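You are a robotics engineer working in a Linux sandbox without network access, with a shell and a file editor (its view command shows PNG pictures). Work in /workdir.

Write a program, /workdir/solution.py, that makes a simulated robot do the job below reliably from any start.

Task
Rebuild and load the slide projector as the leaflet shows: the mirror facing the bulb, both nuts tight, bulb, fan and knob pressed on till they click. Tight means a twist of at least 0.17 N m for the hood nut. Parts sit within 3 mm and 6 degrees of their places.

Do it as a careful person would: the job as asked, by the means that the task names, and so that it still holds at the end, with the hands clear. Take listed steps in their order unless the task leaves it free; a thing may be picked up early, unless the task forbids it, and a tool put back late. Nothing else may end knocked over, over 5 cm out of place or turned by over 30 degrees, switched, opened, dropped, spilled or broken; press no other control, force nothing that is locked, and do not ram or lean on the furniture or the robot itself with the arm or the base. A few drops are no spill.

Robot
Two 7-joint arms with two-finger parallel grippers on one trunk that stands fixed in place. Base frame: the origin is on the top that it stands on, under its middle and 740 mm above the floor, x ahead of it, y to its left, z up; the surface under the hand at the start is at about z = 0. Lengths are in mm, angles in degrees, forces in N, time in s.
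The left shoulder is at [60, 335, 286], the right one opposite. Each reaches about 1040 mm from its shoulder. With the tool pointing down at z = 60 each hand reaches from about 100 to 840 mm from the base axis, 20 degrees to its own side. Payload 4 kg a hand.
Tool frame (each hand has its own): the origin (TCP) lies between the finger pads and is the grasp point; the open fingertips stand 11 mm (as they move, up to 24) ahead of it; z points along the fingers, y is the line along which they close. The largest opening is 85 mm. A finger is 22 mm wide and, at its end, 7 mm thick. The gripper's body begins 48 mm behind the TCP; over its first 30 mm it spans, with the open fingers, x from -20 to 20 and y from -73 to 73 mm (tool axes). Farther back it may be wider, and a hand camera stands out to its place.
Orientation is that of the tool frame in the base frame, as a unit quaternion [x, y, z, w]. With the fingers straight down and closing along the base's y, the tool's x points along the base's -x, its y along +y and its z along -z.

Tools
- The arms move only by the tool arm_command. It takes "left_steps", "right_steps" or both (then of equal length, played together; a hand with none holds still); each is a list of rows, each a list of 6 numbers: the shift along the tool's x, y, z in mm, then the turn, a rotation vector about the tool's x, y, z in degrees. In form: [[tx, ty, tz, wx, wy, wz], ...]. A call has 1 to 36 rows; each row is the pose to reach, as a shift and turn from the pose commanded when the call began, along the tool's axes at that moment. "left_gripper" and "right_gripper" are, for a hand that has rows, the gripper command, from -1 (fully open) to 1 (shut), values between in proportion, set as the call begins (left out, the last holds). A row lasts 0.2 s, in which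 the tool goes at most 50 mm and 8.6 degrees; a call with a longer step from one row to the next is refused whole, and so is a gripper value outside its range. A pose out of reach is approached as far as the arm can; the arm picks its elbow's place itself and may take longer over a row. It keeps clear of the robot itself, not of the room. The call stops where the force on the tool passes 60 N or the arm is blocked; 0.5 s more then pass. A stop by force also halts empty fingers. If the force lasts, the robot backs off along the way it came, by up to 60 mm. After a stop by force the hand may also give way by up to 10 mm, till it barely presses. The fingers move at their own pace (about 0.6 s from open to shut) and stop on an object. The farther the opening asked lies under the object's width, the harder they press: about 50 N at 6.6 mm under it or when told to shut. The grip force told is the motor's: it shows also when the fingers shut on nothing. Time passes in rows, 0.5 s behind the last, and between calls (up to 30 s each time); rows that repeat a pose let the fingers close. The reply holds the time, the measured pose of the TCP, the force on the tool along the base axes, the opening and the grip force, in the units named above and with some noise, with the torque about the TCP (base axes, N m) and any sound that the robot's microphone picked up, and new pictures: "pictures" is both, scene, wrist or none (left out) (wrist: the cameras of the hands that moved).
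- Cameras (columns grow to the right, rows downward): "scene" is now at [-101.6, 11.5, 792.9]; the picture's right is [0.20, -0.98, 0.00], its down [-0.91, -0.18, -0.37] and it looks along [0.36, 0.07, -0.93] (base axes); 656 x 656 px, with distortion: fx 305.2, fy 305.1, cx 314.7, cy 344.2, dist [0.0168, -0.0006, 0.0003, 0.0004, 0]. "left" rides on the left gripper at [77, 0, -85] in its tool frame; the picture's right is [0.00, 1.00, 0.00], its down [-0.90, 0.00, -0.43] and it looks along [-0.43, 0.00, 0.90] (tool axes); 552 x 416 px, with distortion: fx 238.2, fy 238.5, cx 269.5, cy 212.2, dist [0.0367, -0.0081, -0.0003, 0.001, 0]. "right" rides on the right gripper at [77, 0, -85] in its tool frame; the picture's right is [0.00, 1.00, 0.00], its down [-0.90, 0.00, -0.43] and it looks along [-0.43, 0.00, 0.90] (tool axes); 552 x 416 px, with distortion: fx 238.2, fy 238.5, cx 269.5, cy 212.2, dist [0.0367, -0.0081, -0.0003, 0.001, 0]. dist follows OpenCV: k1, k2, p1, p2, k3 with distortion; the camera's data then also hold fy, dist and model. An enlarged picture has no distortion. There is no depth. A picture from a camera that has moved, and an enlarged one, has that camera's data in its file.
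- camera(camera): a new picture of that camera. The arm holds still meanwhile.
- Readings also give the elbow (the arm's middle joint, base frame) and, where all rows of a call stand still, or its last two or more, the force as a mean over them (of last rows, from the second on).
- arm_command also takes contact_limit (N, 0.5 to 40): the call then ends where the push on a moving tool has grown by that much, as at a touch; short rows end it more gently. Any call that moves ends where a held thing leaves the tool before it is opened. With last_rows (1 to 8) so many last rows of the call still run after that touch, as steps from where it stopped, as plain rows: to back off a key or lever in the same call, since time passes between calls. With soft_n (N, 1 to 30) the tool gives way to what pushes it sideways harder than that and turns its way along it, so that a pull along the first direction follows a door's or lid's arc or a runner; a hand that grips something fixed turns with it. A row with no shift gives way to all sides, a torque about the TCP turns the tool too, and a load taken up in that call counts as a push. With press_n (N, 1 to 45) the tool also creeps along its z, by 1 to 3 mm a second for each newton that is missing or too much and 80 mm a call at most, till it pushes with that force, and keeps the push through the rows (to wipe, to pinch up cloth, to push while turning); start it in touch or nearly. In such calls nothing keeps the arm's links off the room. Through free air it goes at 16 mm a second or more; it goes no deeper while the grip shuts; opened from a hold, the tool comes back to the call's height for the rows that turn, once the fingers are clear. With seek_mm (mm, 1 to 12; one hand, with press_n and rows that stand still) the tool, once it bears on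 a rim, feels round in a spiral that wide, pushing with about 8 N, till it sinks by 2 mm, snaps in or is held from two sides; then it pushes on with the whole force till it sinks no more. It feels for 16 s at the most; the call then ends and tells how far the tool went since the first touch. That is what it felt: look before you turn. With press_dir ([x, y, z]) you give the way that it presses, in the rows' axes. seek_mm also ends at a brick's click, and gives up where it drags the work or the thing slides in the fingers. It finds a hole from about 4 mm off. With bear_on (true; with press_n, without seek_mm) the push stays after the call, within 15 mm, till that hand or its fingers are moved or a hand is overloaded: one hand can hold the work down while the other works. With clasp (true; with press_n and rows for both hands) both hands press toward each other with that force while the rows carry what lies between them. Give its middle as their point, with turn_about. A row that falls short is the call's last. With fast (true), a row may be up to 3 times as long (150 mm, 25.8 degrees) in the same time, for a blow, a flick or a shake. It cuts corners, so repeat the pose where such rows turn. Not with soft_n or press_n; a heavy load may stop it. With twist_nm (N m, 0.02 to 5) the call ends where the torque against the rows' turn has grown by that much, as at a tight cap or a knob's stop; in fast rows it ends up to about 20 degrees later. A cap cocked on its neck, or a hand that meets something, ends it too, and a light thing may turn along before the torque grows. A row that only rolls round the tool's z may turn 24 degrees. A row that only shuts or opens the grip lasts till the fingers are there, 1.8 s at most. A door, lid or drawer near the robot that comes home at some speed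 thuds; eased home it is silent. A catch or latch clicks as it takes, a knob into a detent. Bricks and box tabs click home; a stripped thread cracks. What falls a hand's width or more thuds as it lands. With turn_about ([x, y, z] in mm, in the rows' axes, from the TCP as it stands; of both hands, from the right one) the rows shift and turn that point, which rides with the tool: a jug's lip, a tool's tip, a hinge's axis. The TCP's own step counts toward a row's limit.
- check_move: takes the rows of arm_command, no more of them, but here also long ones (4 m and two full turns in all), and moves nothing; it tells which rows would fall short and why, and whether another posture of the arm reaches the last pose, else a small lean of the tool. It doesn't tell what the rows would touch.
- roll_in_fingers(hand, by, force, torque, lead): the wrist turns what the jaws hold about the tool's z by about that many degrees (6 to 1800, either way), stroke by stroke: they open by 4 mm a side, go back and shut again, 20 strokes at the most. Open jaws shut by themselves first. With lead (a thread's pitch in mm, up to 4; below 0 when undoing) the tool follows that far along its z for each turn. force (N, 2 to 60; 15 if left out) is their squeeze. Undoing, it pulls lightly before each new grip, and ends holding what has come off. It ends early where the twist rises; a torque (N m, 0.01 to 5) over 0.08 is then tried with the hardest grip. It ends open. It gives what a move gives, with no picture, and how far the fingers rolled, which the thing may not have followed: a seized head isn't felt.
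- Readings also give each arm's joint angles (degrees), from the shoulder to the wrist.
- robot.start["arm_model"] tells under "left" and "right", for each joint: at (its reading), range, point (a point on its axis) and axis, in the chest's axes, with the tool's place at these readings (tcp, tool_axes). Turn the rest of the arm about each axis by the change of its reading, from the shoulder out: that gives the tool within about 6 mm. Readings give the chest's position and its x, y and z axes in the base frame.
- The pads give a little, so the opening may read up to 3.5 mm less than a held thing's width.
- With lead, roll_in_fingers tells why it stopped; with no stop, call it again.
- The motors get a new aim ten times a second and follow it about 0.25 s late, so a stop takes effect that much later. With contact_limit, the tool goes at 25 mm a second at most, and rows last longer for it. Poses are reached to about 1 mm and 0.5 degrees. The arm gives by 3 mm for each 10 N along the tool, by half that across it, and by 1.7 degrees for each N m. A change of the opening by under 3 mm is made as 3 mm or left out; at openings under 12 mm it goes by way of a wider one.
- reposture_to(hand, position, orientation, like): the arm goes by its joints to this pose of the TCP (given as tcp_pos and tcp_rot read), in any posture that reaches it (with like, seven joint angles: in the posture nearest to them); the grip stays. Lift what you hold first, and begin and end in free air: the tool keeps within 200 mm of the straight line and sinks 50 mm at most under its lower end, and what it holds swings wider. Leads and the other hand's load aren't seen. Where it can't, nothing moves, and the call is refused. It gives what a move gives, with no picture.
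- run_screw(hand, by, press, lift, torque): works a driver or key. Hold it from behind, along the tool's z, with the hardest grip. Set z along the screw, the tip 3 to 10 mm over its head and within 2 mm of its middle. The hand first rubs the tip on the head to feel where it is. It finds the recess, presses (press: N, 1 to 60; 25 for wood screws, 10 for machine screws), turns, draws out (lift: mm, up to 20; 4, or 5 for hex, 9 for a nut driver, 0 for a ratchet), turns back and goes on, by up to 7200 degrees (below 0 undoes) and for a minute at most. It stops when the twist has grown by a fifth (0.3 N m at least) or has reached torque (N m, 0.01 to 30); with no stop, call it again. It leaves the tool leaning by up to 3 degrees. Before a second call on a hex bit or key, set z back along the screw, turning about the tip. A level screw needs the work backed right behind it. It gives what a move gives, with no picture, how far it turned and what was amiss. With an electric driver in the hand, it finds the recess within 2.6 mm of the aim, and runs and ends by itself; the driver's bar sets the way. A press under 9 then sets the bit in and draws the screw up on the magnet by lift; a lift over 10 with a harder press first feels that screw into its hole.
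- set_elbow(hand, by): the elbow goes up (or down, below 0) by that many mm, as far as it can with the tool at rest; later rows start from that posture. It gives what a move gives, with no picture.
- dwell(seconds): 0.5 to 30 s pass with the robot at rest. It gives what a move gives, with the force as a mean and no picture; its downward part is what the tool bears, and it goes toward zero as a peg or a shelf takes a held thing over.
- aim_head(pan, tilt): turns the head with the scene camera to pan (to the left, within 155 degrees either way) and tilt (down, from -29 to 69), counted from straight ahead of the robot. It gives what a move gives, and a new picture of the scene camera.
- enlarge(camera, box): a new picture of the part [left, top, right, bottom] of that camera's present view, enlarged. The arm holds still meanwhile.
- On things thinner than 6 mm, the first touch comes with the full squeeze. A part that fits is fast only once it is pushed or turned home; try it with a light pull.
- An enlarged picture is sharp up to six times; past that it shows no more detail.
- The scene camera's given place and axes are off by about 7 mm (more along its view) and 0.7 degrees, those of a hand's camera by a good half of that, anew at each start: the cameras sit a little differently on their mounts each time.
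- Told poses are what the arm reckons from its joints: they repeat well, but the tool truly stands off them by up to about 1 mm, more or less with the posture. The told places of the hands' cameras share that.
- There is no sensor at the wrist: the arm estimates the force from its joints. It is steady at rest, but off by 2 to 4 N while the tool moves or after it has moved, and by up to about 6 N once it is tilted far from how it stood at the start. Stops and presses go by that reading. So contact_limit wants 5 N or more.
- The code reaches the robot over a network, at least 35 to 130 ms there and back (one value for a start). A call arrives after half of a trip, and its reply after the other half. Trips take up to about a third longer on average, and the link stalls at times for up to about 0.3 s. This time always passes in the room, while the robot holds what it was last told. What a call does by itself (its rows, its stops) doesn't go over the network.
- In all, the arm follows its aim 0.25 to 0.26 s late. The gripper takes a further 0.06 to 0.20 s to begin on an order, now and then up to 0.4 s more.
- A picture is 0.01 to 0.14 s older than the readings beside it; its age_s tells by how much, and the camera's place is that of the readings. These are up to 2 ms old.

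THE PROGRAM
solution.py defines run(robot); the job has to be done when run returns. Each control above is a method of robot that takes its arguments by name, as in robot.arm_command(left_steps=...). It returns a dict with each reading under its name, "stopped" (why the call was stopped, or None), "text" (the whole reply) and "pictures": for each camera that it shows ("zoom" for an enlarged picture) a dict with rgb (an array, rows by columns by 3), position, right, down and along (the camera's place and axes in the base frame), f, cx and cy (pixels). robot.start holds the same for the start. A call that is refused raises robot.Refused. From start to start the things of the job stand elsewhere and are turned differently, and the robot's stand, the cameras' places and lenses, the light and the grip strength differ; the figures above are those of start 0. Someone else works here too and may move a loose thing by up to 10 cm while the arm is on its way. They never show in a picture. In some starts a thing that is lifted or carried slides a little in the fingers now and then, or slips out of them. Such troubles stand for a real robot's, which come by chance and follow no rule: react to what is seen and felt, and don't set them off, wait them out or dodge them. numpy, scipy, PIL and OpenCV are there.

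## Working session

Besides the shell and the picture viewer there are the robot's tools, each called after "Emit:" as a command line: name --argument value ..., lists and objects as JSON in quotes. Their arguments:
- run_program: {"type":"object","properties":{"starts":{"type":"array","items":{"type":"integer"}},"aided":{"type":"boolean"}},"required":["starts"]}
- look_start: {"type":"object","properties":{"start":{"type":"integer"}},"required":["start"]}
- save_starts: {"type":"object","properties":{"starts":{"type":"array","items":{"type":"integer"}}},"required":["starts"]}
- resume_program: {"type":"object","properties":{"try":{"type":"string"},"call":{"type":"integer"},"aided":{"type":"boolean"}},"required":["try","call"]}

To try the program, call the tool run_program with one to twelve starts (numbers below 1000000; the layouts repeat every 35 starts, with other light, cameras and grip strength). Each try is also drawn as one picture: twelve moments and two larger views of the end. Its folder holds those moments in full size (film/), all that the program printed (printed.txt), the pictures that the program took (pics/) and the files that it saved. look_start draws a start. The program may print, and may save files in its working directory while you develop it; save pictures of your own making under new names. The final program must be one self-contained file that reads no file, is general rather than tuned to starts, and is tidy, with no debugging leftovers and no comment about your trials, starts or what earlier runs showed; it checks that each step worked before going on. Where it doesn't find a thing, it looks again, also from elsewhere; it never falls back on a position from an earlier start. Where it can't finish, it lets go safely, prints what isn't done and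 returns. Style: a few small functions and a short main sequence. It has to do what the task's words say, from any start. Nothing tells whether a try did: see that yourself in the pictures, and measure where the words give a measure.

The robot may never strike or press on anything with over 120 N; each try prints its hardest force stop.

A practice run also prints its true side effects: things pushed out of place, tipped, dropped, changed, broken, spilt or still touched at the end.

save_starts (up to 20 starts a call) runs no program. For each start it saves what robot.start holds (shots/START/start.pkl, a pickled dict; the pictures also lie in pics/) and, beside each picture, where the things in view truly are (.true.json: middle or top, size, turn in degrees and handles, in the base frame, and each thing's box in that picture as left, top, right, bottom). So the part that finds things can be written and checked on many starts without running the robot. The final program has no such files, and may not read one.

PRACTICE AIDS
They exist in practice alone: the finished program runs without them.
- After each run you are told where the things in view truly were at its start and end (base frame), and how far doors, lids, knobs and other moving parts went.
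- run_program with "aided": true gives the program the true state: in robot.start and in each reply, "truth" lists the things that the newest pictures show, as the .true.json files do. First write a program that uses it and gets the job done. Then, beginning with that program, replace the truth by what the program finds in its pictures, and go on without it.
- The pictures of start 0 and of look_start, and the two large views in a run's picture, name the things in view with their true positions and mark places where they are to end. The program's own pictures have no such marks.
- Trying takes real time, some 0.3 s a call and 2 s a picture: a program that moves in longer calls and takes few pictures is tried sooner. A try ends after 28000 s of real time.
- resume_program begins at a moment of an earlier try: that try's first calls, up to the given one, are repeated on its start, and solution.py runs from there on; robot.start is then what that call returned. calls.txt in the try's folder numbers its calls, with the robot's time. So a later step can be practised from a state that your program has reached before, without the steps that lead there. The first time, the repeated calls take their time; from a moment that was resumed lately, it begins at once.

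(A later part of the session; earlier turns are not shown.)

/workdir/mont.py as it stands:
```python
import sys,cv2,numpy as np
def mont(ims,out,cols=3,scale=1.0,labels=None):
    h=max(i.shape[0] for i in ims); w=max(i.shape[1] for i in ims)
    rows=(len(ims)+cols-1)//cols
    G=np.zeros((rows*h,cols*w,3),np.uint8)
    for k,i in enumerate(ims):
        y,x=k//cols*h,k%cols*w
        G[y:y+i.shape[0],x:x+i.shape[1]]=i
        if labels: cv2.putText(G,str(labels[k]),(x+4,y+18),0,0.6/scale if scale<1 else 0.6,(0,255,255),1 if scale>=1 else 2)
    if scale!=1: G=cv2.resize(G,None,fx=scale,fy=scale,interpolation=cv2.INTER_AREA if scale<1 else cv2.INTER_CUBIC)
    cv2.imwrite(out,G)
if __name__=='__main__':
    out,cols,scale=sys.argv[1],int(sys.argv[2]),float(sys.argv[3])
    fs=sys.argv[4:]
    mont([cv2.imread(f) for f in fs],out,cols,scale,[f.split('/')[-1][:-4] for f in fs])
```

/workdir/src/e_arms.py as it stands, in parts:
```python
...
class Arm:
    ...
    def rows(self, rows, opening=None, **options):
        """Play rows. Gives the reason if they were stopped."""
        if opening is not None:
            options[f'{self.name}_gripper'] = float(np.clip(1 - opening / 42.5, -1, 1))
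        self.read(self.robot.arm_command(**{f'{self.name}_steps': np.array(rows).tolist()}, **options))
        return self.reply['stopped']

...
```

Emit:
run_program --starts '[2,5,7]'

```text
start 2: the program ran to its end; ended at 930 s after 413 calls; force stops 0; side effects: none; picture: runs/016_start2/film.png
truly, at the start (base frame, mm): projector body middle [348.0, -25.0, 58.0], turned -95.0 degrees; red-framed mirror middle [160.0, 214.0, 29.0], turned -80.0 degrees; condenser lens middle [147.0, 285.0, 29.0], turned -80.0 degrees; green heat filter middle [154.0, 250.0, 29.0], turned -80.0 degrees; condenser lens middle [166.0, 179.0, 29.0], turned -80.0 degrees; lamp hood middle [452.0, 368.0, 40.0], turned -10.0 degrees; projection lens middle [541.0, -359.0, 23.0], turned -89.0 degrees; slide magazine middle [109.0, -70.0, 13.0], turned -105.0 degrees; white photo slide middle [287.0, -325.0, 31.0], turned -90.0 degrees; blue photo slide middle [288.0, -229.0, 31.0], turned -90.0 degrees; yellow photo slide middle [287.0, -389.0, 31.0], turned -90.0 degrees; green photo slide middle [288.0, -261.0, 31.0], turned -90.0 degrees; red photo slide middle [287.0, -357.0, 31.0], turned -90.0 degrees; orange photo slide middle [287.0, -293.0, 31.0], turned -90.0 degrees; projector bulb middle [460.0, 172.0, 9.0], turned -176.0 degrees; orange fan middle [143.0, 64.0, 16.0], turned 69.0 degrees
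truly, at the end (base frame, mm): projector body middle [349.0, -26.0, 58.0], turned -96.0 degrees; condenser lens middle [385.0, -57.0, 63.0], turned -96.0 degrees; lamp hood middle [394.0, 22.0, 80.0], turned -96.0 degrees; projection lens middle [378.0, -133.0, 64.0], turned -95.0 degrees; slide magazine middle [296.0, 14.0, 53.0], turned -96.0 degrees; white photo slide middle [292.0, -31.0, 69.0], turned -96.0 degrees; blue photo slide middle [293.0, -13.0, 69.0], turned -96.0 degrees; yellow photo slide middle [295.0, 5.0, 69.0], turned 84.0 degrees; green photo slide middle [297.0, 23.0, 69.0], turned -96.0 degrees; red photo slide middle [299.0, 41.0, 69.0], turned 84.0 degrees; orange photo slide middle [304.0, 93.0, 46.0], turned 84.0 degrees; projector bulb middle [393.0, 18.0, 63.0], turned 96.0 degrees; focus knob middle [284.0, -120.0, 54.0], turned 93.0 degrees; hood nut middle [350.0, -42.0, 115.0], turned 9.0 degrees; hood nut middle [436.0, 100.0, 113.0], turned -70.0 degrees; small bulb block middle [355.0, 180.0, 7.0], turned -90.0 degrees

start 5: the program ran to its end; ended at 397 s after 171 calls; force stops 0; side effects: none; picture: runs/016_start5/film.png
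truly, at the start (base frame, mm): projector body middle [248.0, 57.0, 58.0], turned 176.0 degrees; red-framed mirror middle [248.0, 377.0, 29.0], turned -112.0 degrees; condenser lens middle [275.0, 444.0, 29.0], turned -112.0 degrees; green heat filter middle [261.0, 410.0, 29.0], turned -112.0 degrees; condenser lens middle [235.0, 344.0, 29.0], turned -112.0 degrees; lamp hood middle [594.0, 387.0, 40.0], turned 36.0 degrees; projection lens middle [409.0, -401.0, 23.0], turned -73.0 degrees; slide magazine middle [273.0, -150.0, 13.0], turned -115.0 degrees; white photo slide middle [154.0, -222.0, 31.0], turned -83.0 degrees; blue photo slide middle [143.0, -127.0, 31.0], turned -83.0 degrees; yellow photo slide middle [162.0, -286.0, 31.0], turned -83.0 degrees; green photo slide middle [147.0, -159.0, 31.0], turned -83.0 degrees; red photo slide middle [158.0, -254.0, 31.0], turned -83.0 degrees; orange photo slide middle [151.0, -190.0, 31.0], turned -83.0 degrees; projector bulb middle [310.0, 209.0, 9.0], turned -72.0 degrees; orange fan middle [109.0, 244.0, 16.0], turned 54.0 degrees
truly, at the end (base frame, mm): projector body middle [248.0, 57.0, 58.0], turned 176.0 degrees; red-framed mirror middle [321.0, 12.0, 63.0], turned -4.0 degrees; condenser lens middle [266.0, 17.0, 63.0], turned 176.0 degrees; green heat filter middle [241.0, 18.0, 73.0], turned 176.0 degrees; condenser lens middle [162.0, 313.0, 5.0], turned -11.0 degrees; lamp hood middle [594.0, 387.0, 40.0], turned 36.0 degrees; projection lens middle [409.0, -401.0, 23.0], turned -73.0 degrees; slide magazine middle [273.0, -150.0, 13.0], turned -115.0 degrees; white photo slide middle [154.0, -222.0, 31.0], turned -83.0 degrees; blue photo slide middle [143.0, -127.0, 31.0], turned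 -83.0 degrees; yellow photo slide middle [162.0, -286.0, 31.0], turned -83.0 degrees; green photo slide middle [147.0, -159.0, 31.0], turned -83.0 degrees; red photo slide middle [158.0, -254.0, 31.0], turned -83.0 degrees; orange photo slide middle [151.0, -190.0, 31.0], turned -83.0 degrees; projector bulb middle [293.0, 14.0, 63.0], turned 53.0 degrees; orange fan middle [360.0, 9.0, 60.0], turned 176.0 degrees

start 7: the program ran to its end; ended at 370 s after 159 calls; force stops 0; side effects: sp filter is still touched; picture: runs/016_start7/film.png
truly, at the start (base frame, mm): projector body middle [287.0, 187.0, 58.0], turned -88.0 degrees; red-framed mirror middle [317.0, 486.0, 29.0], turned -75.0 degrees; condenser lens middle [299.0, 555.0, 29.0], turned -75.0 degrees; green heat filter middle [308.0, 520.0, 29.0], turned -75.0 degrees; condenser lens middle [327.0, 451.0, 29.0], turned -75.0 degrees; lamp hood middle [546.0, 523.0, 40.0], turned -1.0 degrees; projection lens middle [427.0, -194.0, 23.0], turned -78.0 degrees; slide magazine middle [328.0, -88.0, 13.0], turned -86.0 degrees; white photo slide middle [206.0, -127.0, 31.0], turned -96.0 degrees; blue photo slide middle [216.0, -31.0, 31.0], turned -96.0 degrees; yellow photo slide middle [199.0, -191.0, 31.0], turned -96.0 degrees; green photo slide middle [212.0, -63.0, 31.0], turned -96.0 degrees; red photo slide middle [202.0, -159.0, 31.0], turned -96.0 degrees; orange photo slide middle [209.0, -95.0, 31.0], turned -96.0 degrees; orange fan middle [469.0, 417.0, 16.0], turned -111.0 degrees; focus knob middle [402.0, -286.0, 9.0], turned 81.0 degrees
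truly, at the end (base frame, mm): projector body middle [287.0, 187.0, 58.0], turned -88.0 degrees; red-framed mirror middle [324.0, 265.0, 63.0], turned -88.0 degrees; condenser lens middle [328.0, 190.0, 63.0], turned -52.0 degrees; green heat filter middle [328.0, 184.0, 91.0], turned -86.0 degrees; condenser lens middle [325.0, 450.0, 29.0], turned -76.0 degrees; lamp hood middle [546.0, 523.0, 40.0], turned -1.0 degrees; projection lens middle [427.0, -194.0, 23.0], turned -78.0 degrees; slide magazine middle [328.0, -88.0, 13.0], turned -86.0 degrees; white photo slide middle [206.0, -127.0, 31.0], turned -96.0 degrees; blue photo slide middle [216.0, -31.0, 31.0], turned -96.0 degrees; yellow photo slide middle [199.0, -191.0, 31.0], turned -96.0 degrees; green photo slide middle [212.0, -63.0, 31.0], turned -96.0 degrees; red photo slide middle [202.0, -159.0, 31.0], turned -96.0 degrees; orange photo slide middle [209.0, -95.0, 31.0], turned -96.0 degrees; projector bulb middle [325.0, 237.0, 63.0], turned -17.0 degrees; orange fan middle [323.0, 304.0, 60.0], turned -178.0 degrees
```

View /workdir/runs/016_start2/film.png

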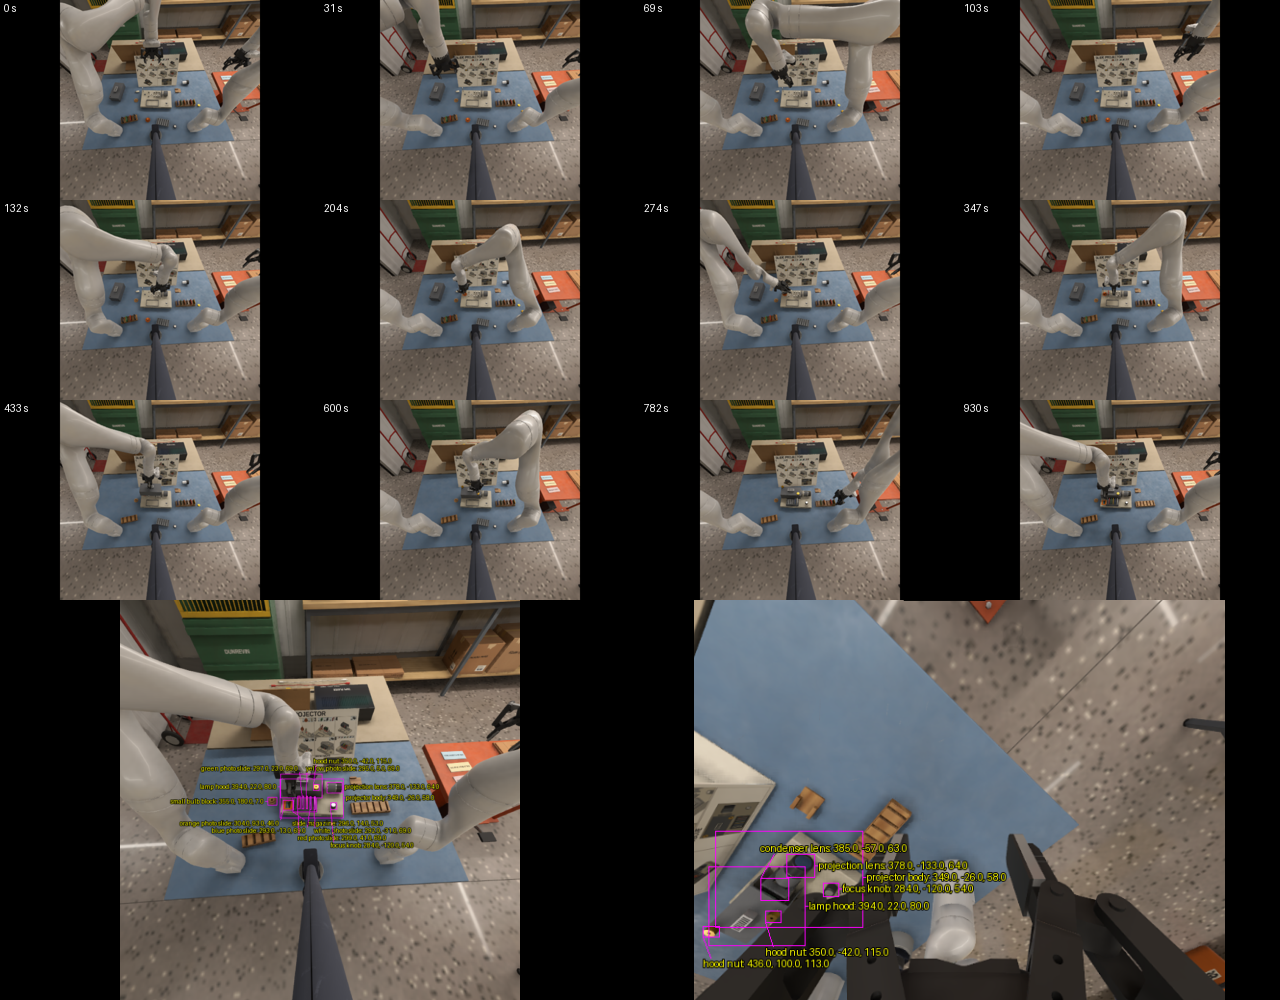

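```bash
cd /workdir && ./lg 016_start2 'checkpoint ready'
```

```text
==== checkpoint ready call 59 cpu 43.98 
plan fan 0.61 right 0 False 
refit fan 1.29 [-1.14 0.02 0.18] [-0. -0.02 2.76] [1]
held fan 0.67 [-0.07 -0.1 0.38 0.1 -0.03 -0.12] [0.73 0.25 0.72 0.43 0.84 0.49] [2]
body 0.70 [ 0.17 -0.93 0.05 -0.23] [0.25 0.13 0.31 0.08] [3]
held fan 0.70 [-0.11 -0.07 0.07 -0.01 0.13 -0.07] [0.74 0.25 0.74 0.43 0.85 0.49] [4]
body 0.70 [ 0.08 0. 0.17 -0. ] [0.27 0.14 0.28 0.07] [5]
gap [-0.23 0.42 14.55] 
gap [-0.5 0.1 1.25] 
gap [-0.46 0.21 1.05] 
gap [-0.59 0.33 -0.85] 
body 0.77 [-0.1 0.13 -0.01 -0.04] [0.26 0.17 0.35 0.09] [6]
refit fan 1.19 [0. 0.07 0.05] [ 0.09 -0.13 0.1 ] [7]
==== checkpoint fan call 81 cpu 45.53 
plan bulb 14.38 right 11 True 
refit bulb 1.18 [-0.37 -0.43 0.09] [-0.01 -0. 0.16] [8]
plan bulb 1.26 left 1 False 
refit bulb 1.11 [ 0.8 -0.3 -0.09] [0. 0. 0.53] [9]
held bulb 0.67 [-0.79 -0.01 1.5 0.24 1.41 -0.22] [0.98 0.38 0.83 0.67 1.64 0.89] [10]
body 0.75 [-0.09 0.74 -0.16 0.16] [0.09 0.05 0.07 0.05] [11]
held bulb 0.58 [-0.43 0.03 0.26 0.14 0.77 -0.21] [1.14 0.39 1.04 0.65 1.5 0.88] [12]
body 0.73 [ 0.12 -0.01 -0.05 0. ] [0.09 0.06 0.06 0.05] [13]
gap [-0.26 0.85 11.3 ] 
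gap [-0.05 -0.06 -1.12] 
gap [ 1.41 -0.09 -2.26] 
body 0.72 [ 0.18 -0.08 -0.2 0.01] [0.12 0.05 0.09 0.05] [14]
refit bulb 0.56 [-0.08 0.22 -1.47] [-0.43 0.3 -0.03] [15]
==== checkpoint bulb call 114 cpu 52.78 
plan mirror 4.10 right 29 False 
refit optics rack 0.88 [-0.51 0.22 0.18] [ 0.03 -0. -0.08] [16]
held mirror 0.76 [-0.7 -0.04 1.33 -0.05 -0.31 0.11] [0.83 0.35 0.98 0.49 0.37 0.42] [17]
body 0.76 [-0.1 -0.77 0.12 -0.23] [0.11 0.08 0.19 0.06] [18]
held mirror 0.74 [-0.15 -0.02 0.21 -0.01 0.15 0.01] [0.85 0.36 1. 0.49 0.38 0.43] [19]
body 0.74 [-0.04 0.27 -0.06 -0.01] [0.09 0.08 0.18 0.05] [20]
gap [ 0.01 0.2 22.36] 
gap [ 0.25 -0.53 -1.82] 
body 0.76 [ 0.12 -0.01 0.01 0.02] [0.12 0.1 0.23 0.07] [21]
refit mirror 0.89 [-0.27 0.15 -2.19] [-0.23 -0.62 0.07] [22]
==== checkpoint mirror call 133 cpu 54.46 
plan rear condenser 1.69 right 28 False 
refit optics rack 0.96 [0.16 0. 0.1 ] [ 0.02 -0. -0.02] [23]
held rear condenser 0.60 [-1.02 -0.08 0.64 0.1 0.06 0.07] [0.74 0.37 0.91 0.5 0.41 0.5 ] [24]
body 0.75 [-0.07 0.14 -0.16 0.03] [0.11 0.07 0.15 0.05] [25]
held rear condenser 0.68 [-0.11 -0. 0.23 0.04 -0.03 -0.09] [0.75 0.37 0.9 0.5 0.42 0.51] [26]
body 0.74 [-0.08 -0.28 -0.17 -0.02] [0.09 0.06 0.13 0.05] [27]
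gap [-0.15 0.14 21.77] 
gap [ 1.15 0.15 -2.13] 
body 0.78 [-0.04 -0.07 -0.07 -0.01] [0.1 0.06 0.14 0.05] [28]
refit rear condenser 0.45 [ 0.09 -0.16 -0.61] [-3.51 0. 0.01] [29]
==== checkpoint rear_condenser call 149 cpu 56.23 
plan heat filter 7.94 right 16 False 
refit optics rack 1.14 [-0.24 0.46 -0.27] [ 0.01 -0.01 0.05] [30]
held heat filter 0.86 [-0.12 -0.2 0.02 -0.28 -0.54 -0.1 ] [0.74 0.3 1.18 0.53 0.61 0.83] [31]
body 0.76 [-0.2 0.21 0.12 0.02] [0.07 0.11 0.15 0.06] [32]
held heat filter 0.85 [-0.24 -0.13 0.42 -0.26 0.13 -0.08] [0.76 0.29 1.18 0.48 0.64 0.84] [33]
body 0.75 [-0.04 -0.07 0.03 0.01] [0.06 0.1 0.14 0.06] [34]
gap [-0.29 0.43 21.79] 
gap [-0.06 -0.56 10.9 ] 
body 0.75 [-0.09 -0.05 -0.17 0.02] [0.07 0.12 0.18 0.06] [35]
refit heat filter 0.82 [-0.01 -0.02 0.24] [-0.39 -0.01 0.27] [36]
==== checkpoint heat_filter call 166 cpu 58.07 
plan front condenser 15.25 left 6 False 
refit optics rack 1.21 [ 0.32 -0.03 -0.51] [ 0.04 -0.04 0.34] [37]
held front condenser 0.78 [-0.53 0.26 0.41 0.16 0.1 0.05] [0.61 0.26 0.88 0.71 0.62 0.75] [38]
body 0.69 [ 0.28 0.1 -0.41 0.3 ] [0.06 0.13 0.11 0.07] [39]
held front condenser 0.81 [ 0.02 0.07 0.02 0.11 0.03 -0.05] [0.53 0.24 0.77 0.71 0.55 0.76] [40]
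body 0.72 [-0.22 -0.17 -0.39 -0.03] [0.06 0.11 0.09 0.07] [41]
gap [-0.06 0.59 22.55] 
gap [ 0.47 -0.04 -2.12] 
body 0.71 [ 0.22 -0.27 -0.42 0.01] [0.06 0.12 0.12 0.07] [42]
refit front condenser 0.98 [ 0.07 0.24 -2.27] [ 0.24 -0.15 0.21] [43]
==== checkpoint front_condenser call 185 cpu 60.08 
plan hood 0.33 left 7 False 
refit hood 1.26 [-0.28 -0.51 -0.06] [-0.01 -0.02 -0.05] [44]
holes [ 0. -0.59] 
held hood 0.86 [-0.51 0.13 0.27 -0. 0.05 -0.13] [0.12 0.1 0.13 0.18 0.15 0.12] [45]
body 0.76 [ 0.03 1.29 -0.11 -0.04] [0.45 0.34 0.57 0.16] [46]
held hood 0.89 [-0.02 0.01 0.02 -0.03 -0.01 -0.08] [0.12 0.1 0.12 0.17 0.15 0.11] [47]
body 0.71 [-0.22 -0.18 -0.42 0.03] [0.26 0.33 0.4 0.2 ] [48]
gap [-0.35 0.56 20.31] 
gap [0.81 0.32 0.41] 
body 0.76 [ 0.07 0.02 -0.38 -0.01] [0.15 0.18 0.35 0.12] [49]
refit hood 1.13 [ 0.32 -0.84 -0.38] [-0.4 0.1 0.2] [50]
==== checkpoint hood call 201 cpu 61.72 
plan rear nut 2.36 right 2 False 
refit rear nut 1.11 [-0.15 -0.1 -0.09] [-0. -0. -0.34] [51]
held rear nut 0.89 [-0.1 0.01 0.1 -0.02 -0.75 0.01] [0.67 0.28 1.16 0.77 1.14 0.99] [52]
body 0.75 [-0.09 -0.61 0.02 -0.28] [0.32 0.15 0.4 0.11] [53]
held rear nut 0.89 [ 0.03 0.01 0.01 -0.03 -0.04 0.01] [0.67 0.27 1.16 0.77 1.14 0.99] [54]
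body 0.74 [ 0.31 -0.14 -0.04 -0.02] [0.31 0.16 0.39 0.11] [55]
gap [ 0.14 -0.31 16.23] 
gap [ 0.11 -0.17 5.81] 
gap [-3.08 -1.21 12.99] 
gap [-3.18 -1.22 12.99] 
gap [-3.18 -1.22 12.99] 
gap [-3.18 -1.22 12.99] 
body 0.39 [-0.39 -0.16 -0.04 -0.02] [0.77 1.19 0.56 0.39] [56]
refit rear nut 0.41 [ 0.76 -0.89 1.79] [ 2.2 1.52 -0.09] [57]
==== checkpoint rear_nut call 224 cpu 63.64 
plan front nut 3.56 right 2 False 
refit front nut 1.34 [-0.53 -0.26 -0.07] [-0. -0. 1.11] [58]
held front nut 0.86 [-0.3 -0.1 0.13 0.14 0.13 -0. ] [0.73 0.27 1.24 0.79 1.15 0.99] [59]
body 0.77 [ 0.97 1.75 0.07 -0.62] [0.13 0.13 0.17 0.07] [60]
held front nut 0.88 [-0.02 0. 0.06 0.03 -0.06 -0.01] [0.7 0.27 1.2 0.78 1.12 0.99] [61]
body 0.80 [ 0.14 0.14 -0.23 -0.01] [0.16 0.13 0.17 0.07] [62]
gap [-0.29 0.17 17.36] 
gap [-0.37 -0.04 11.96] 
gap [-4.04 1.22 16.04] 
gap [-4.08 1.22 16.04] 
gap [-4.08 1.22 16.04] 
gap [-4.08 1.22 16.04] 
body 0.80 [-0.03 -0.17 -0.07 -0.03] [0.12 0.15 0.23 0.07] [63]
refit front nut 1.23 [-0.51 -0.1 4.95] [ 0.01 -0.52 0.01] [64]
==== checkpoint front_nut call 246 cpu 65.55 
plan knob 3.68 right 4 False 
refit knob 1.34 [-0.13 -1.12 -0.03] [-0. -0. 1.05] [65]
held knob 0.46 [-1.4 -0.08 -1.28 0.15 5.34 -0.04] [0.7 0.3 1.03 0.79 0.98 0.97] [66]
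body 0.72 [-0.04 0.27 0.01 0.03] [0.1 0.17 0.17 0.08] [67]
held knob 0.45 [-0.18 0.02 -0.76 -0.03 1.65 -0. ] [0.84 0.3 1.2 0.81 0.84 0.95] [68]
body 0.52 [ 0.33 -0.28 -0.04 -0.02] [0.07 0.13 0.12 0.07] [69]
gap [ 0.05 -0.08 14.34] 
gap [-0.28 0.19 12.94] 
gap [-0.29 0.24 13. ] 
gap [ 1.19 -1.58 9.31] 
gap [ 1.34 -1.76 6.39] 
body 0.61 [-0.48 0.19 0.09 0.02] [0.11 0.18 0.2 0.08] [70]
refit knob 1.30 [-0.11 -0.2 1.01] [ 0.07 -0.23 0.05] [71]
==== checkpoint knob call 266 cpu 67.25 
plan lens 2.21 right 0 False 
refit lens 1.29 [-0.02 0.24 0.26] [-0.01 0. -0.12] [72]
held lens 0.84 [ 0.04 -0.1 0.2 0.01 -0.05 -0.4 ] [0.07 0.19 0.12 0.87 0.15 0.14] [73]
body 0.88 [ 0.24 0.18 -0.02 0.01] [0.22 0.5 0.45 0.28] [74]
held lens 0.83 [ 0.02 -0.02 -0.01 -0.04 0.03 0. ] [0.09 0.2 0.12 0.87 0.2 0.14] [75]
body 0.80 [-0.01 -0.15 -0.11 0.04] [0.22 0.48 0.32 0.27] [76]
gap [47.35 -0.32 -0.05] 
gap [-0.3 -0.24 0.14] 
body 0.79 [ 0.19 -1.01 -0.2 -0.25] [0.13 0.25 0.33 0.16] [77]
refit lens 0.61 [ 0.16 -0.54 3.22] [-2.68 0.41 1.32] [78]
==== checkpoint lens call 284 cpu 68.55 
plan magazine 9.70 left 0 False 
refit magazine 1.25 [-0.34 -0.01 1.15] [-0.03 -0. 0.27] [79]
held magazine 0.52 [ 0.16 -0.6 0.5 0.12 0.57 -0.14] [0.07 0.09 0.11 0.25 0.12 0.08] [80]
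body 0.62 [-0.61 0.52 -0.03 0.17] [0.25 0.28 0.58 0.22] [81]
held magazine 0.56 [-0.03 -0.01 0.05 -0.07 -0.11 0.02] [0.06 0.09 0.11 0.24 0.12 0.09] [82]
body 0.71 [ 0.11 -0.05 -0.05 -0.02] [0.2 0.27 0.56 0.17] [83]
gap [-0.57 -0.11 12.03] 
gap [-0.13 0.91 3.72] 
body 0.65 [0.02 0.28 0.06 0. ] [0.09 0.11 0.37 0.08] [84]
refit magazine 0.89 [-0.84 -1.07 2.23] [-1.45 -0.17 0.44] [85]
==== checkpoint magazine call 303 cpu 71.78 
plan white slide 3.42 left 1 False 
refit slide rack 1.15 [ 0.04 -0.58 -0.79] [-0. -0. 0.23] [86]
held white slide 0.96 [ 0.13 0.17 0.06 -0.07 -0.39 -0.06] [0.65 0.34 0.76 0.44 0.27 0.39] [87]
refit magazine 0.92 [-0.14 0.3 -0.22] [-0.01 0. 0.24] [88]
held white slide 0.96 [ 0.05 0.07 -0.1 0.06 -0. 0.05] [0.65 0.34 0.76 0.43 0.27 0.38] [89]
refit magazine 0.78 [-0.3 0.12 -0.03] [ 0.01 -0. 0.02] [90]
gap [ 0.18 -0.35 23.73] 
gap [-0.48 0.39 -1.87] 
body 0.69 [-0.02 -0.32 -0.19 0.06] [0.1 0.13 0.41 0.09] [91]
refit white slide 0.73 [ 0.21 -0.67 -2.64] [ 0.56 -0.11 -0.29] [92]
==== checkpoint white_slide call 319 cpu 73.56 
plan blue slide 1.81 left 0 False 
refit slide rack 1.21 [ 0.52 0.13 -0.42] [ 0.01 -0. -0.06] [93]
held blue slide 0.84 [ 0.11 0.17 -0.6 -0.02 -0.91 -0.08] [0.6 0.31 0.64 0.43 0.34 0.41] [94]
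refit magazine 0.74 [ 0.25 -0.42 0.27] [ 0.01 0. -0.22] [95]
held blue slide 0.82 [ 0.26 0.05 -0.3 0.03 -0.04 0.07] [0.64 0.31 0.71 0.46 0.35 0.43] [96]
refit magazine 0.59 [-0.31 -0.36 -0.32] [-0. 0. 0.05] [97]
gap [-0.26 -0.81 23.84] 
gap [ 0.08 0.21 -1.47] 
body 0.72 [-0.22 0.05 -0.13 0.02] [0.08 0.13 0.37 0.08] [98]
refit blue slide 0.57 [ 0. -0.25 -1.95] [ 1.07 -0.15 -0.08] [99]
==== checkpoint blue_slide call 335 cpu 75.35 
plan yellow slide 3.64 right 2 False 
refit slide rack 0.96 [-0.56 0.69 0.82] [ 0.04 0. -0.2 ] [100]
held yellow slide 0.80 [ 0.51 -0.08 -0.53 0.19 -0.5 0.04] [0.61 0.3 0.65 0.46 0.44 0.46] [101]
refit magazine 0.69 [ 0.05 -1.81 -0.29] [ 0. -0. -0.69] [102]
held yellow slide 0.82 [ 0.08 0.02 -0.1 -0.01 -0.21 -0.02] [0.64 0.29 0.69 0.45 0.46 0.45] [103]
refit magazine 0.52 [0.02 1.01 0.66] [-0. -0. 0.23] [104]
gap [-0.4 0.15 24.26] 
gap [-0.18 -0.03 -1.94] 
body 0.66 [ 0.55 -0.27 0.07 -0.29] [0.17 0.15 0.32 0.13] [105]
refit yellow slide 0.70 [ 0.15 0.56 -3.15] [0.85 0.02 0.4 ] [106]
==== checkpoint yellow_slide call 354 cpu 77.23 
plan green slide 1.93 left 0 False 
refit slide rack 1.13 [-0.78 -0.64 -0.49] [0.06 0. 0.46] [107]
held green slide 0.76 [-1.59 0.15 0.71 0.07 2.79 -0.36] [0.72 0.34 0.79 0.53 0.42 0.54] [108]
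refit magazine 0.55 [ 0.5 1.32 -0.21] [ 0.01 -0. 0.76] [109]
held green slide 0.93 [ 1.59 -0. -0.53 -0.01 -3.36 0.26] [0.64 0.33 0.68 0.45 0.33 0.4 ] [110]
refit magazine 0.38 [-0.32 -0.85 -1.26] [ 0.01 0. -0.13] [111]
gap [ 0.21 0.02 24.17] 
gap [ 0.4 0.49 -1.63] 
body 0.73 [-0.61 0.09 -0.11 0.17] [0.18 0.15 0.45 0.15] [112]
refit green slide 0.50 [-0.3 0.03 -1.15] [ 1.04 -0.52 -0.29] [113]
==== checkpoint green_slide call 373 cpu 79.21 
plan red slide 4.08 right 2 False 
refit slide rack 1.14 [0.54 0.65 0.35] [0.04 0.01 0.06] [114]
held red slide 0.78 [ 0.19 -0.04 -0.27 -0.05 -0.16 0.08] [0.62 0.31 0.65 0.45 0.47 0.46] [115]
refit magazine 0.60 [-0.52 -1.81 0.13] [ 0.01 -0. -0.18] [116]
held red slide 0.78 [ 0.06 -0.04 -0.11 0.08 -0.26 0.05] [0.66 0.31 0.7 0.46 0.46 0.45] [117]
refit magazine 0.44 [ 0.14 -0.41 -1.11] [ 0.02 -0. -0.22] [118]
gap [ 0.76 -0.11 23.93] 
gap [0.75 0.24 0.23] 
body 0.64 [ 0.73 -0.01 0.18 -0.16] [0.26 0.17 0.47 0.15] [119]
refit red slide 0.31 [ 0.05 0.39 -1.95] [-0.38 -0.29 0.32] [120]
==== checkpoint red_slide call 393 cpu 81.28 
plan orange slide 2.90 left 0 False 
refit slide rack 1.01 [-1.53 -0.51 -0.2 ] [ 0.03 -0. 0.18] [121]
held orange slide 0.94 [ 0.16 0.13 0.03 0.18 -0.67 -0.18] [0.56 0.29 0.62 0.41 0.33 0.4 ] [122]
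refit magazine 0.20 [ 0.35 -0.69 -0.42] [-0.03 0. 0.31] [123]
held orange slide 0.96 [-0.04 0.06 -0. 0.03 0.18 -0.1 ] [0.58 0.29 0.63 0.41 0.35 0.4 ] [124]
refit magazine 0.25 [-0.16 -0. 0.08] [-0.02 -0. 0.12] [125]
gap [-0.13 -0.4 24.42] 
gap [-0.5 0.36 21.92] 
body 0.88 [ 0.23 0.46 -0.1 0.15] [1.02 0.17 0.48 0.19] [126]
refit orange slide -0.22 [-0.12 -0.17 -1.21] [ 0.78 -0.56 -0.37] [127]
==== checkpoint orange_slide call 413 cpu 83.29 
```

```bash
cd /workdir && grep -n '^   #\(10[6-9]\|11[0-2]\|21[4-9]\|22[0-2]\|23[7-9]\|24[0-1]\|25[8-9]\|26[0-3]\) ' runs/016_start2/log.txt | sed 's/  */ /g; s/arm_command //' | cut -c1-520; cat runs/016_start2/printed.txt | head
```

```text
112: #107 t=276.0 left 4 [ 8.4 0.5 6.9 0.2 -1. 0.6] {'contact_limit': 8} -> [394.6, 38.8, 98.3] F[0.3, -0.1, -2.1] o17.6 q[ 10 40 0 124 -81 48 -22] 
114: #108 t=278.4 left 11 [14. -0.9 13.3 0. 0. 0.1] {'contact_limit': 6} -> [393.6, 38.6, 85.9] F[-1.5, 0.8, -0.8] o17.6 q[ 10 42 0 124 -83 47 -19] ["stopped in row 10 (left hand): the force on the tool changed by as much as was asked; the commanded pose now lies on the row's line, as far along as the tool got"]
116: #109 t=280.4 left 7 [0. 0. 0. 0. 0. 0.] {'press_n': 15, 'press_dir': [0.7330184757208816, -0.005306027131975721, 0.6801880330672608]} -> [393.4, 37.8, 84.5] F[-1.3, 2.0, 13.7] o17.6 q[ 10 42 -1 124 -84 48 -17] ['heard: snap']
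118: #110 t=282.6 left 8 [0. 0. 0. 0. 0. 0.] {'press_n': 2, 'press_dir': [0.7330184757208816, -0.005306027131975721, 0.6801880330672608]} -> [393.3, 37.7, 84.6] F[0.1, -0.4, 1.8] o17.6 q[ 10 42 -1 124 -83 47 -18] 
119: #111 t=284.4 left 3 [0. 0. 0. 0. 0. 0.] {'left_gripper': 0.4117647058823529} -> [393.3, 37.7, 84.6] F[0.1, 0.4, -2.4] o25.6 q[ 10 42 -1 124 -83 47 -18] 
120: #112 t=285.9 left 5 [-22.2 0.3 -20.2 0. 0. 0. ] -> [393.5, 38.6, 112.5] F[-1.7, 0.2, -2.6] o25.6 q[ 10 37 0 124 -79 48 -24] 
264: #215 t=476.3 right 4 [ 2. -0.3 10. 0.2 0. 0.3] {'contact_limit': 8} -> [430.5, 106.1, 148.0] F[0.2, -0.5, 2.4] o24.1 q[ 45 49 -20 65 26 76 47] 
266: #216 t=478.3 right 11 [ 3.6 0.2 17.9 0.1 -0.1 -0.2] {'contact_limit': 6} -> [430.9, 106.1, 137.6] F[0.7, 0.6, 1.0] o24.1 q[ 45 50 -20 66 26 75 47] ["stopped in row 7 (right hand): the force on the tool changed by as much as was asked; the commanded pose now lies on the row's line, as far along as the tool got"]
268: #217 t=537.0 roll_in_fingers right {'by': 1800, 'force': 15, 'torque': 0.22, 'lead': 1} -> [427.7, 109.7, 144.5] F[-1.7, 3.3, 1.1] o0.0 q[ 55 47 0 66 11 72 -26] ['fingers rolled: 610.0', 'strokes: 5', 'stopped: the grip shut on nothing']
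270: #218 t=539.1 roll_in_fingers right {'by': 1800, 'force': 15, 'torque': 0.22, 'lead': 1} -> [427.7, 109.8, 144.5] F[-2.2, 3.6, 0.6] o0.0 q[ 55 47 0 66 11 72 -26] ['fingers rolled: 0.0', 'strokes: 0', 'stopped: the jaws are shut, and hold nothing']
272: #219 t=541.2 roll_in_fingers right {'by': 1800, 'force': 15, 'torque': 0.22, 'lead': 1} -> [427.7, 109.8, 144.5] F[-2.2, 3.7, 0.5] o0.0 q[ 55 47 0 66 11 72 -26] ['fingers rolled: 0.0', 'strokes: 0', 'stopped: the jaws are shut, and hold nothing']
274: #220 t=543.2 roll_in_fingers right {'by': 1800, 'force': 15, 'torque': 0.22, 'lead': 1} -> [427.7, 109.8, 144.5] F[-2.1, 3.7, 0.7] o0.0 q[ 55 47 0 66 11 72 -26] ['fingers rolled: 0.0', 'strokes: 0', 'stopped: the jaws are shut, and hold nothing']
276: #221 t=544.8 right 3 [0. 0. 0. 0. 0. 0.] {'right_gripper': 0.2588235294117647} -> [428.1, 109.9, 144.6] F[0.0, 3.7, 0.3] o32.0 q[ 55 47 0 66 11 72 -26] 
277: #222 t=546.4 right 5 [ -0.5 6. -29.4 0. 0. 0. ] -> [428.1, 109.8, 174.6] F[-0.8, 1.1, 0.8] o32.0 q[ 55 46 0 63 11 76 -25] 
297: #237 t=574.4 right 4 [ 2.8 -0. 9.9 0.1 0.1 0.4] {'contact_limit': 8} -> [355.1, -38.8, 148.4] F[1.7, 1.8, 0.4] o24.1 q[39 33 -8 94 3 66 -8] 
299: #238 t=576.0 right 11 [ 3.7 0. 19. -0. 0.1 -0.1] {'contact_limit': 6} -> [354.9, -38.7, 143.0] F[-1.1, 1.0, 0.5] o24.1 q[39 34 -8 94 4 65 -8] ["stopped in row 5 (right hand): the force on the tool changed by as much as was asked; the commanded pose now lies on the row's line, as far along as the tool got"]
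301: #239 t=597.9 roll_in_fingers right {'by': 1800, 'force': 15, 'torque': 0.22, 'lead': 1} -> [356.1, -34.9, 147.1] F[-0.4, 0.2, 0.7] o0.0 q[ 54 33 15 94 -10 66 -26] ['fingers rolled: 210.0', 'strokes: 2', 'stopped: the grip shut on nothing']
303: #240 t=600.0 roll_in_fingers right {'by': 1800, 'force': 15, 'torque': 0.22, 'lead': 1} -> [356.1, -34.8, 147.1] F[-0.4, -0.3, 0.5] o0.0 q[ 54 33 15 94 -9 66 -26] ['fingers rolled: 0.0', 'strokes: 0', 'stopped: the jaws are shut, and hold nothing']
305: #241 t=602.1 roll_in_fingers right {'by': 1800, 'force': 15, 'torque': 0.22, 'lead': 1} -> [356.1, -34.8, 147.1] F[-0.4, -0.3, 0.5] o0.0 q[ 54 33 15 94 -9 66 -26] ['fingers rolled: 0.0', 'strokes: 0', 'stopped: the jaws are shut, and hold nothing']
330: #258 t=629.1 right 13 [11.9 -0. 18.8 -0.1 0.4 -0.1] {'contact_limit': 6} -> [293.5, -116.6, 83.2] F[0.2, 1.2, -0.8] o28.1 q[ 42 43 10 100 -12 70 -2] ["stopped in row 4 (right hand): the force on the tool changed by as much as was asked; the commanded pose now lies on the row's line, as far along as the tool got"]
332: #259 t=631.1 right 7 [0. 0. 0. 0. 0. 0.] {'press_n': 15, 'press_dir': [0.536949430027225, -0.001318193576703437, 0.8436134019556181]} -> [293.7, -116.5, 83.2] F[-0.8, -0.2, 14.3] o28.1 q[ 42 43 10 100 -12 71 -2] 
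334: #260 t=633.1 right 7 [0. 0. 0. 0. 0. 0.] {'press_n': 30, 'press_dir': [0.536949430027225, -0.001318193576703437, 0.8436134019556181]} -> [291.8, -117.8, 79.5] F[-5.1, -3.4, 29.8] o28.1 q[ 42 44 10 100 -12 70 -2] 
336: #261 t=635.0 right 7 [0. 0. 0. 0. 0. 0.] {'press_n': 44, 'press_dir': [0.536949430027225, -0.001318193576703437, 0.8436134019556181]} -> [291.3, -118.1, 76.7] F[-8.5, -5.5, 43.3] o27.7 q[ 42 43 9 101 -12 69 -1] 
338: #262 t=637.2 right 8 [0. 0. 0. 0. 0. 0.] {'press_n': 2, 'press_dir': [0.536949430027225, -0.001318193576703437, 0.8436134019556181]} -> [293.3, -116.4, 76.6] F[-2.9, -0.4, 1.8] o27.7 q[ 42 43 9 101 -12 69 -2] 
339: #263 t=638.7 right 3 [0. 0. 0. 0. 0. 0.] {'right_gripper': 0.17647058823529416} -> [293.5, -116.2, 76.2] F[-2.4, -0.6, 1.6] o35.3 q[ 42 43 9 101 -12 68 -2] 
```

```bash
cd /workdir && D=runs/016_start2/dbg; python3 mont.py tmp/m.jpg 3 0.55 $D/015* $D/029* $D/036* $D/050* $D/057* $D/064* $D/066* $D/071* $D/078*; python3 -c "
import cv2; print(cv2.imread('tmp/m.jpg').shape)"
```

```text
Traceback (most recent call last):
  File "/workdir/mont.py", line 15, in <module>
    mont([cv2.imread(f) for f in fs],out,cols,scale,[f.split('/')[-1][:-4] for f in fs])
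    ~~~~^^^^^^^^^^^^^^^^^^^^^^^^^^^^^^^^^^^^^^^^^^^^^^^^^^^^^^^^^^^^^^^^^^^^^^^^^^^^^^^^
  File "/workdir/mont.py", line 3, in mont
    h=max(i.shape[0] for i in ims); w=max(i.shape[1] for i in ims)
  File "/workdir/mont.py", line 3, in <genexpr>
    h=max(i.shape[0] for i in ims); w=max(i.shape[1] for i in ims)
          ^^^^^^^
AttributeError: 'NoneType' object has no attribute 'shape'
[ WARN:0@0.006] global loadsave.cpp:275 findDecoder imread_('tmp/m.jpg'): can't open/read file: check file path/integrity
Traceback (most recent call last):
  File "<string>", line 2, in <module>
    import cv2; print(cv2.imread('tmp/m.jpg').shape)
                      ^^^^^^^^^^^^^^^^^^^^^^^^^^^^^
AttributeError: 'NoneType' object has no attribute 'shape'
```

View /workdir/tmp/m.jpg

```text
The path /workdir/tmp/m.jpg does not exist. Please provide a valid path.
```

```bash
cd /workdir && cat > dm <<'E'
#!/bin/bash
# dm RUN_startK cols scale n1 n2 ... : montage of debug overlays into tmp/m.jpg
D=/workdir/runs/$1/dbg; c=$2; s=$3; shift 3
python3 /workdir/mont.py /workdir/tmp/m.jpg $c $s $(for n in "$@"; do ls $D/$(printf %03d $n)_*.jpg; done)
E
chmod +x dm; ./dm 016_start2 3 0.5 15 29 36 50 57 64 66 71 78; python3 -c "
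import cv2; print(cv2.imread('tmp/m.jpg').shape)"
```

```text
(939, 1242, 3)
```

View /workdir/tmp/m.jpg

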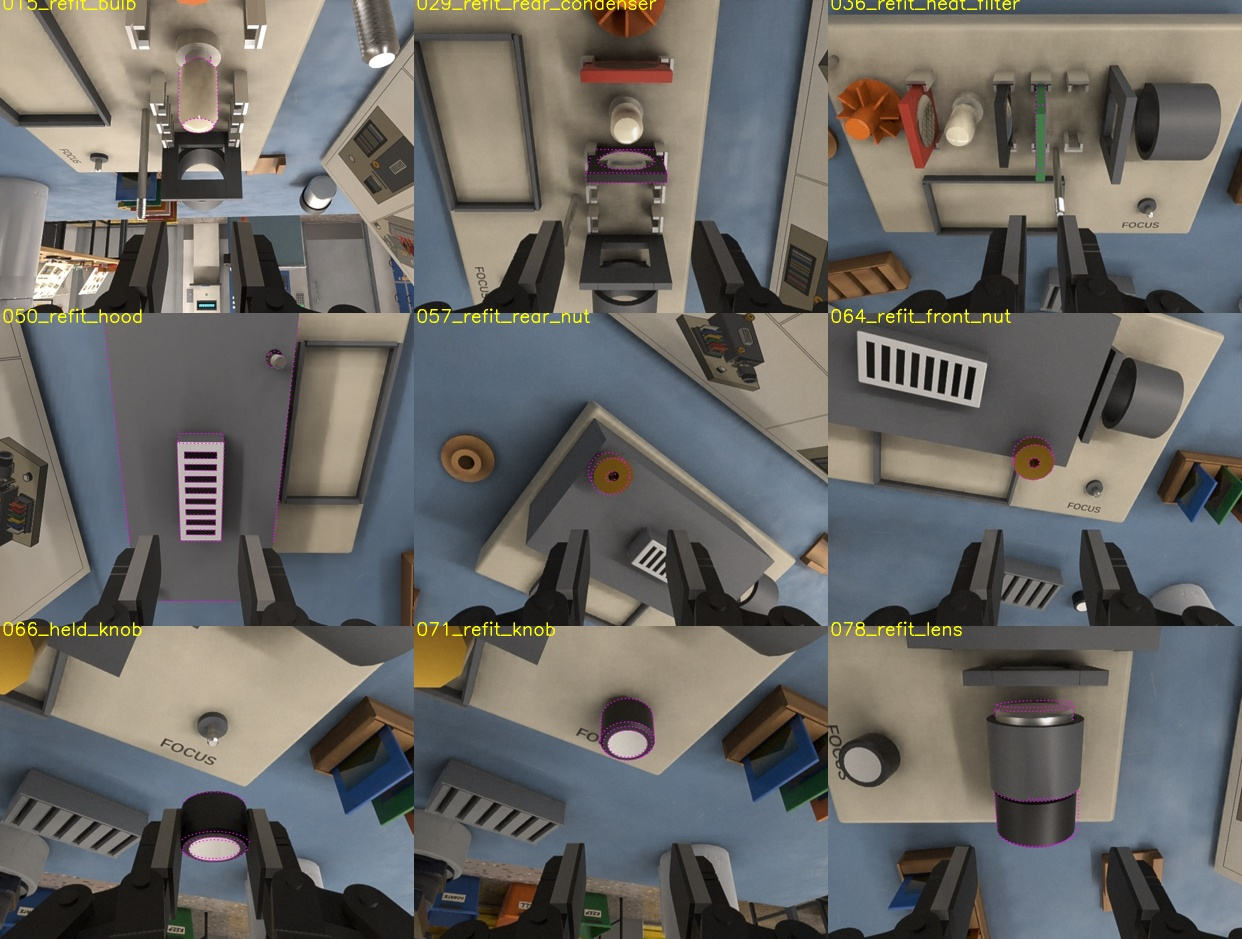

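```bash
cd /workdir && ./lg 016_start5 'checkpoint bulb' | grep -v '^body'; ./lg 016_start7 'checkpoint ready' | grep -v '^body'; grep -n '^   #\(16[0-4]\) ' runs/016_start2/log.txt | sed 's/  */ /g; s/arm_command //' | cut -c1-220
```

```text
==== checkpoint bulb call 108 cpu 44.92 
plan mirror 4.50 left 39 False 
refit optics rack 1.01 [ 0.29 -0.29 0.12] [-0. -0.01 -0.03] [15]
held mirror 0.79 [-0.32 -0. 0.34 -0.02 -0.14 -0.01] [0.72 0.33 0.72 0.53 0.67 0.52] [16]
held mirror 0.79 [-0.76 0.14 0.79 -0.08 0.48 -0.02] [0.84 0.32 0.84 0.54 0.72 0.49] [18]
gap [-0.26 -0.41 21.99] 
gap [-0.65 0.55 -1.63] 
refit mirror 0.91 [ 0.07 -0.18 -2.24] [ 0.92 -0.42 0.51] [21]
==== checkpoint mirror call 128 cpu 46.63 
plan rear condenser 2.79 left 37 False 
refit optics rack 1.05 [-0.15 -0.04 0.03] [-0. -0.01 0.02] [22]
held rear condenser 0.75 [-0.55 0.01 0.53 0.03 -0.13 0.03] [0.66 0.33 0.74 0.49 0.47 0.48] [23]
held rear condenser 0.77 [ 0.03 0. -0.07 0.04 0.02 0.02] [0.68 0.33 0.75 0.48 0.5 0.5 ] [25]
gap [ 0.04 0.22 22.05] 
gap [ 0.47 -0.17 -2.35] 
refit rear condenser 0.56 [ 0.1 0.19 -2.19] [-0.51 0.34 0.22] [28]
==== checkpoint rear_condenser call 147 cpu 48.38 
plan heat filter 4.22 left 16 False 
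refit optics rack 1.21 [ 0.08 -0.19 0.28] [0.02 0.01 0.08] [29]
held heat filter 0.81 [-0.02 0.03 0.39 -0.04 2.12 0.04] [1.29 0.29 2.29 0.48 0.95 0.84] [30]
held heat filter 0.84 [-0.65 0.04 1.14 0.11 0.36 0.05] [0.73 0.28 1.19 0.47 0.63 0.83] [32]
gap [ 0.27 -0.29 21.7 ] 
gap [0.22 0.64 9.48] 
refit heat filter 0.84 [0.03 0. 0.42] [-0.05 -0.36 -0.17] [35]
==== checkpoint heat_filter call 164 cpu 50.14 
plan front condenser 7.46 left 16 False 
refit optics rack 1.23 [-0.6 -0.07 -0.96] [-0.02 0.02 0.02] [36]
<run_path>.Trouble: the left arm was stopped: stopped in row 5 (left hand): the held thing left the tool; the commanded pose is now the measured one
==== checkpoint ready call 59 cpu 42.91 
plan fan 0.87 left 0 False 
refit fan 1.17 [ 0.21 -1.82 -0.57] [ 0.01 0. -5.37] [1]
held fan 0.71 [-0.69 0.62 0.83 -0.74 0.13 0.04] [0.59 0.26 0.58 0.43 0.69 0.42] [2]
held fan 0.68 [-0.13 0.23 0.15 0.3 0.07 -0.06] [0.55 0.23 0.55 0.38 0.63 0.43] [4]
gap [-0. 0.39 14.95] 
gap [-0.32 0.11 9.65] 
gap [ 0.06 -0.23 -0.25] 
refit fan 1.31 [-0.2 -0.07 -0.23] [ 0.01 -0.06 0.15] [7]
==== checkpoint fan call 77 cpu 44.39 
plan bulb 7.85 left 2 True 
refit bulb 1.33 [ 0.4 0.88 -0.56] [ 0. -0. 2.72] [8]
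plan bulb 0.79 left 1 False 
refit bulb 1.31 [-0.01 -1.32 -0.24] [-0. -0. 0.9] [9]
held bulb 0.53 [-0.25 0.17 1.45 -0.27 -0.18 -0.01] [1.43 0.37 1.09 0.67 2.07 0.87] [10]
held bulb 0.55 [-1.24 0.08 1.14 -0.06 1.53 -0.08] [1.25 0.4 1.08 0.65 1.78 0.91] [12]
gap [ 0.47 0.13 12.14] 
gap [-0.32 -0.86 -0.29] 
gap [-0.43 -0.97 -1.01] 
gap [-0.54 -1.54 -1.94] 
refit bulb 0.59 [ 0.12 0.06 -1.16] [ 0.63 0.01 -0.06] [15]
==== checkpoint bulb call 112 cpu 51.71 
plan mirror 2.20 left 35 False 
refit optics rack 1.10 [-1.06 0.62 -1.2 ] [-0.01 -0.01 0.01] [16]
held mirror 0.75 [-0.15 0.36 0.51 -0.59 -0.66 -0.41] [0.76 0.32 0.83 0.45 0.45 0.43] [17]
held mirror 0.86 [-0.02 0.07 0.05 -0.02 0.02 -0.09] [0.7 0.33 0.78 0.46 0.39 0.42] [19]
gap [ 0.26 0.06 22.03] 
gap [-0.22 0.19 -1.77] 
refit mirror 0.90 [-0.17 -0.07 -1.82] [ 0.58 0.15 -0.55] [22]
==== checkpoint mirror call 129 cpu 53.35 
plan rear condenser 2.12 left 28 False 
refit optics rack 0.96 [ 1.52 1.16 -0.07] [ 0.01 0.01 -0.46] [23]
held rear condenser 0.47 [-1.17 0.1 -1.36 0.24 4.41 -0.59] [1.31 0.38 1.53 0.56 0.66 0.54] [24]
held rear condenser 0.49 [-0.02 0.06 0.01 -0.04 0.06 -0.16] [1.47 0.4 1.73 0.61 0.74 0.55] [26]
gap [ 0.13 -0.28 24.05] 
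gap [ 0.16 -0.1 24.05] 
refit rear condenser 0.08 [-0.05 -0.09 -0.56] [ 0.55 0.07 -0.08] [29]
==== checkpoint rear_condenser call 147 cpu 55.11 
plan heat filter 2.77 left 21 False 
refit optics rack 1.12 [-0.49 -1.32 0.13] [-0.01 0.03 -0.24] [30]
held heat filter 0.56 [ 0.16 0.2 0.41 -0.02 -0.37 0.27] [0.69 0.4 1.11 0.59 0.67 0.89] [31]
held heat filter 0.75 [-0.01 0.22 -0.03 0.35 0.01 0.13] [0.69 0.37 1.05 0.37 0.61 0.61] [33]
<run_path>.Trouble: the left arm was stopped: stopped in row 4 (left hand): the force on the tool changed by as much as was asked; the commanded pose now lies on the row's line, as far along as the to
188: #161 t=373.0 right 3 [ 2.9 0.2 8.9 0.6 -0.1 -0. ] {'contact_limit': 8} -> [393.5, -33.0, 130.1] F[-0.8, 0.1, -1.3] o6.1 q[ 33 36 -4 93 -8 60 -37] 
190: #162 t=375.1 right 13 [ 4.6 0.4 23.3 -0.5 -0.1 0.2] {'contact_limit': 6} -> [392.6, -32.8, 119.2] F[-1.8, 1.1, -2.2] o6.1 q[ 34 37 -4 94 -7 59 -37] ["stopped in row 8 (right hand): the force on the tool changed by a
192: #163 t=376.7 right 3 [0. 0. 0. 0. 0. 0.] {'right_gripper': 0.6941176470588235} -> [393.6, -32.7, 121.2] F[1.3, 1.5, -0.9] o13.0 q[ 34 36 -4 93 -7 59 -37] 
193: #164 t=378.3 right 5 [ -6.3 -0.3 -29.3 0. 0. -0. ] -> [393.6, -33.2, 150.7] F[-0.2, 0.9, -0.7] o13.0 q[ 34 34 -3 91 -7 64 -38] 
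```

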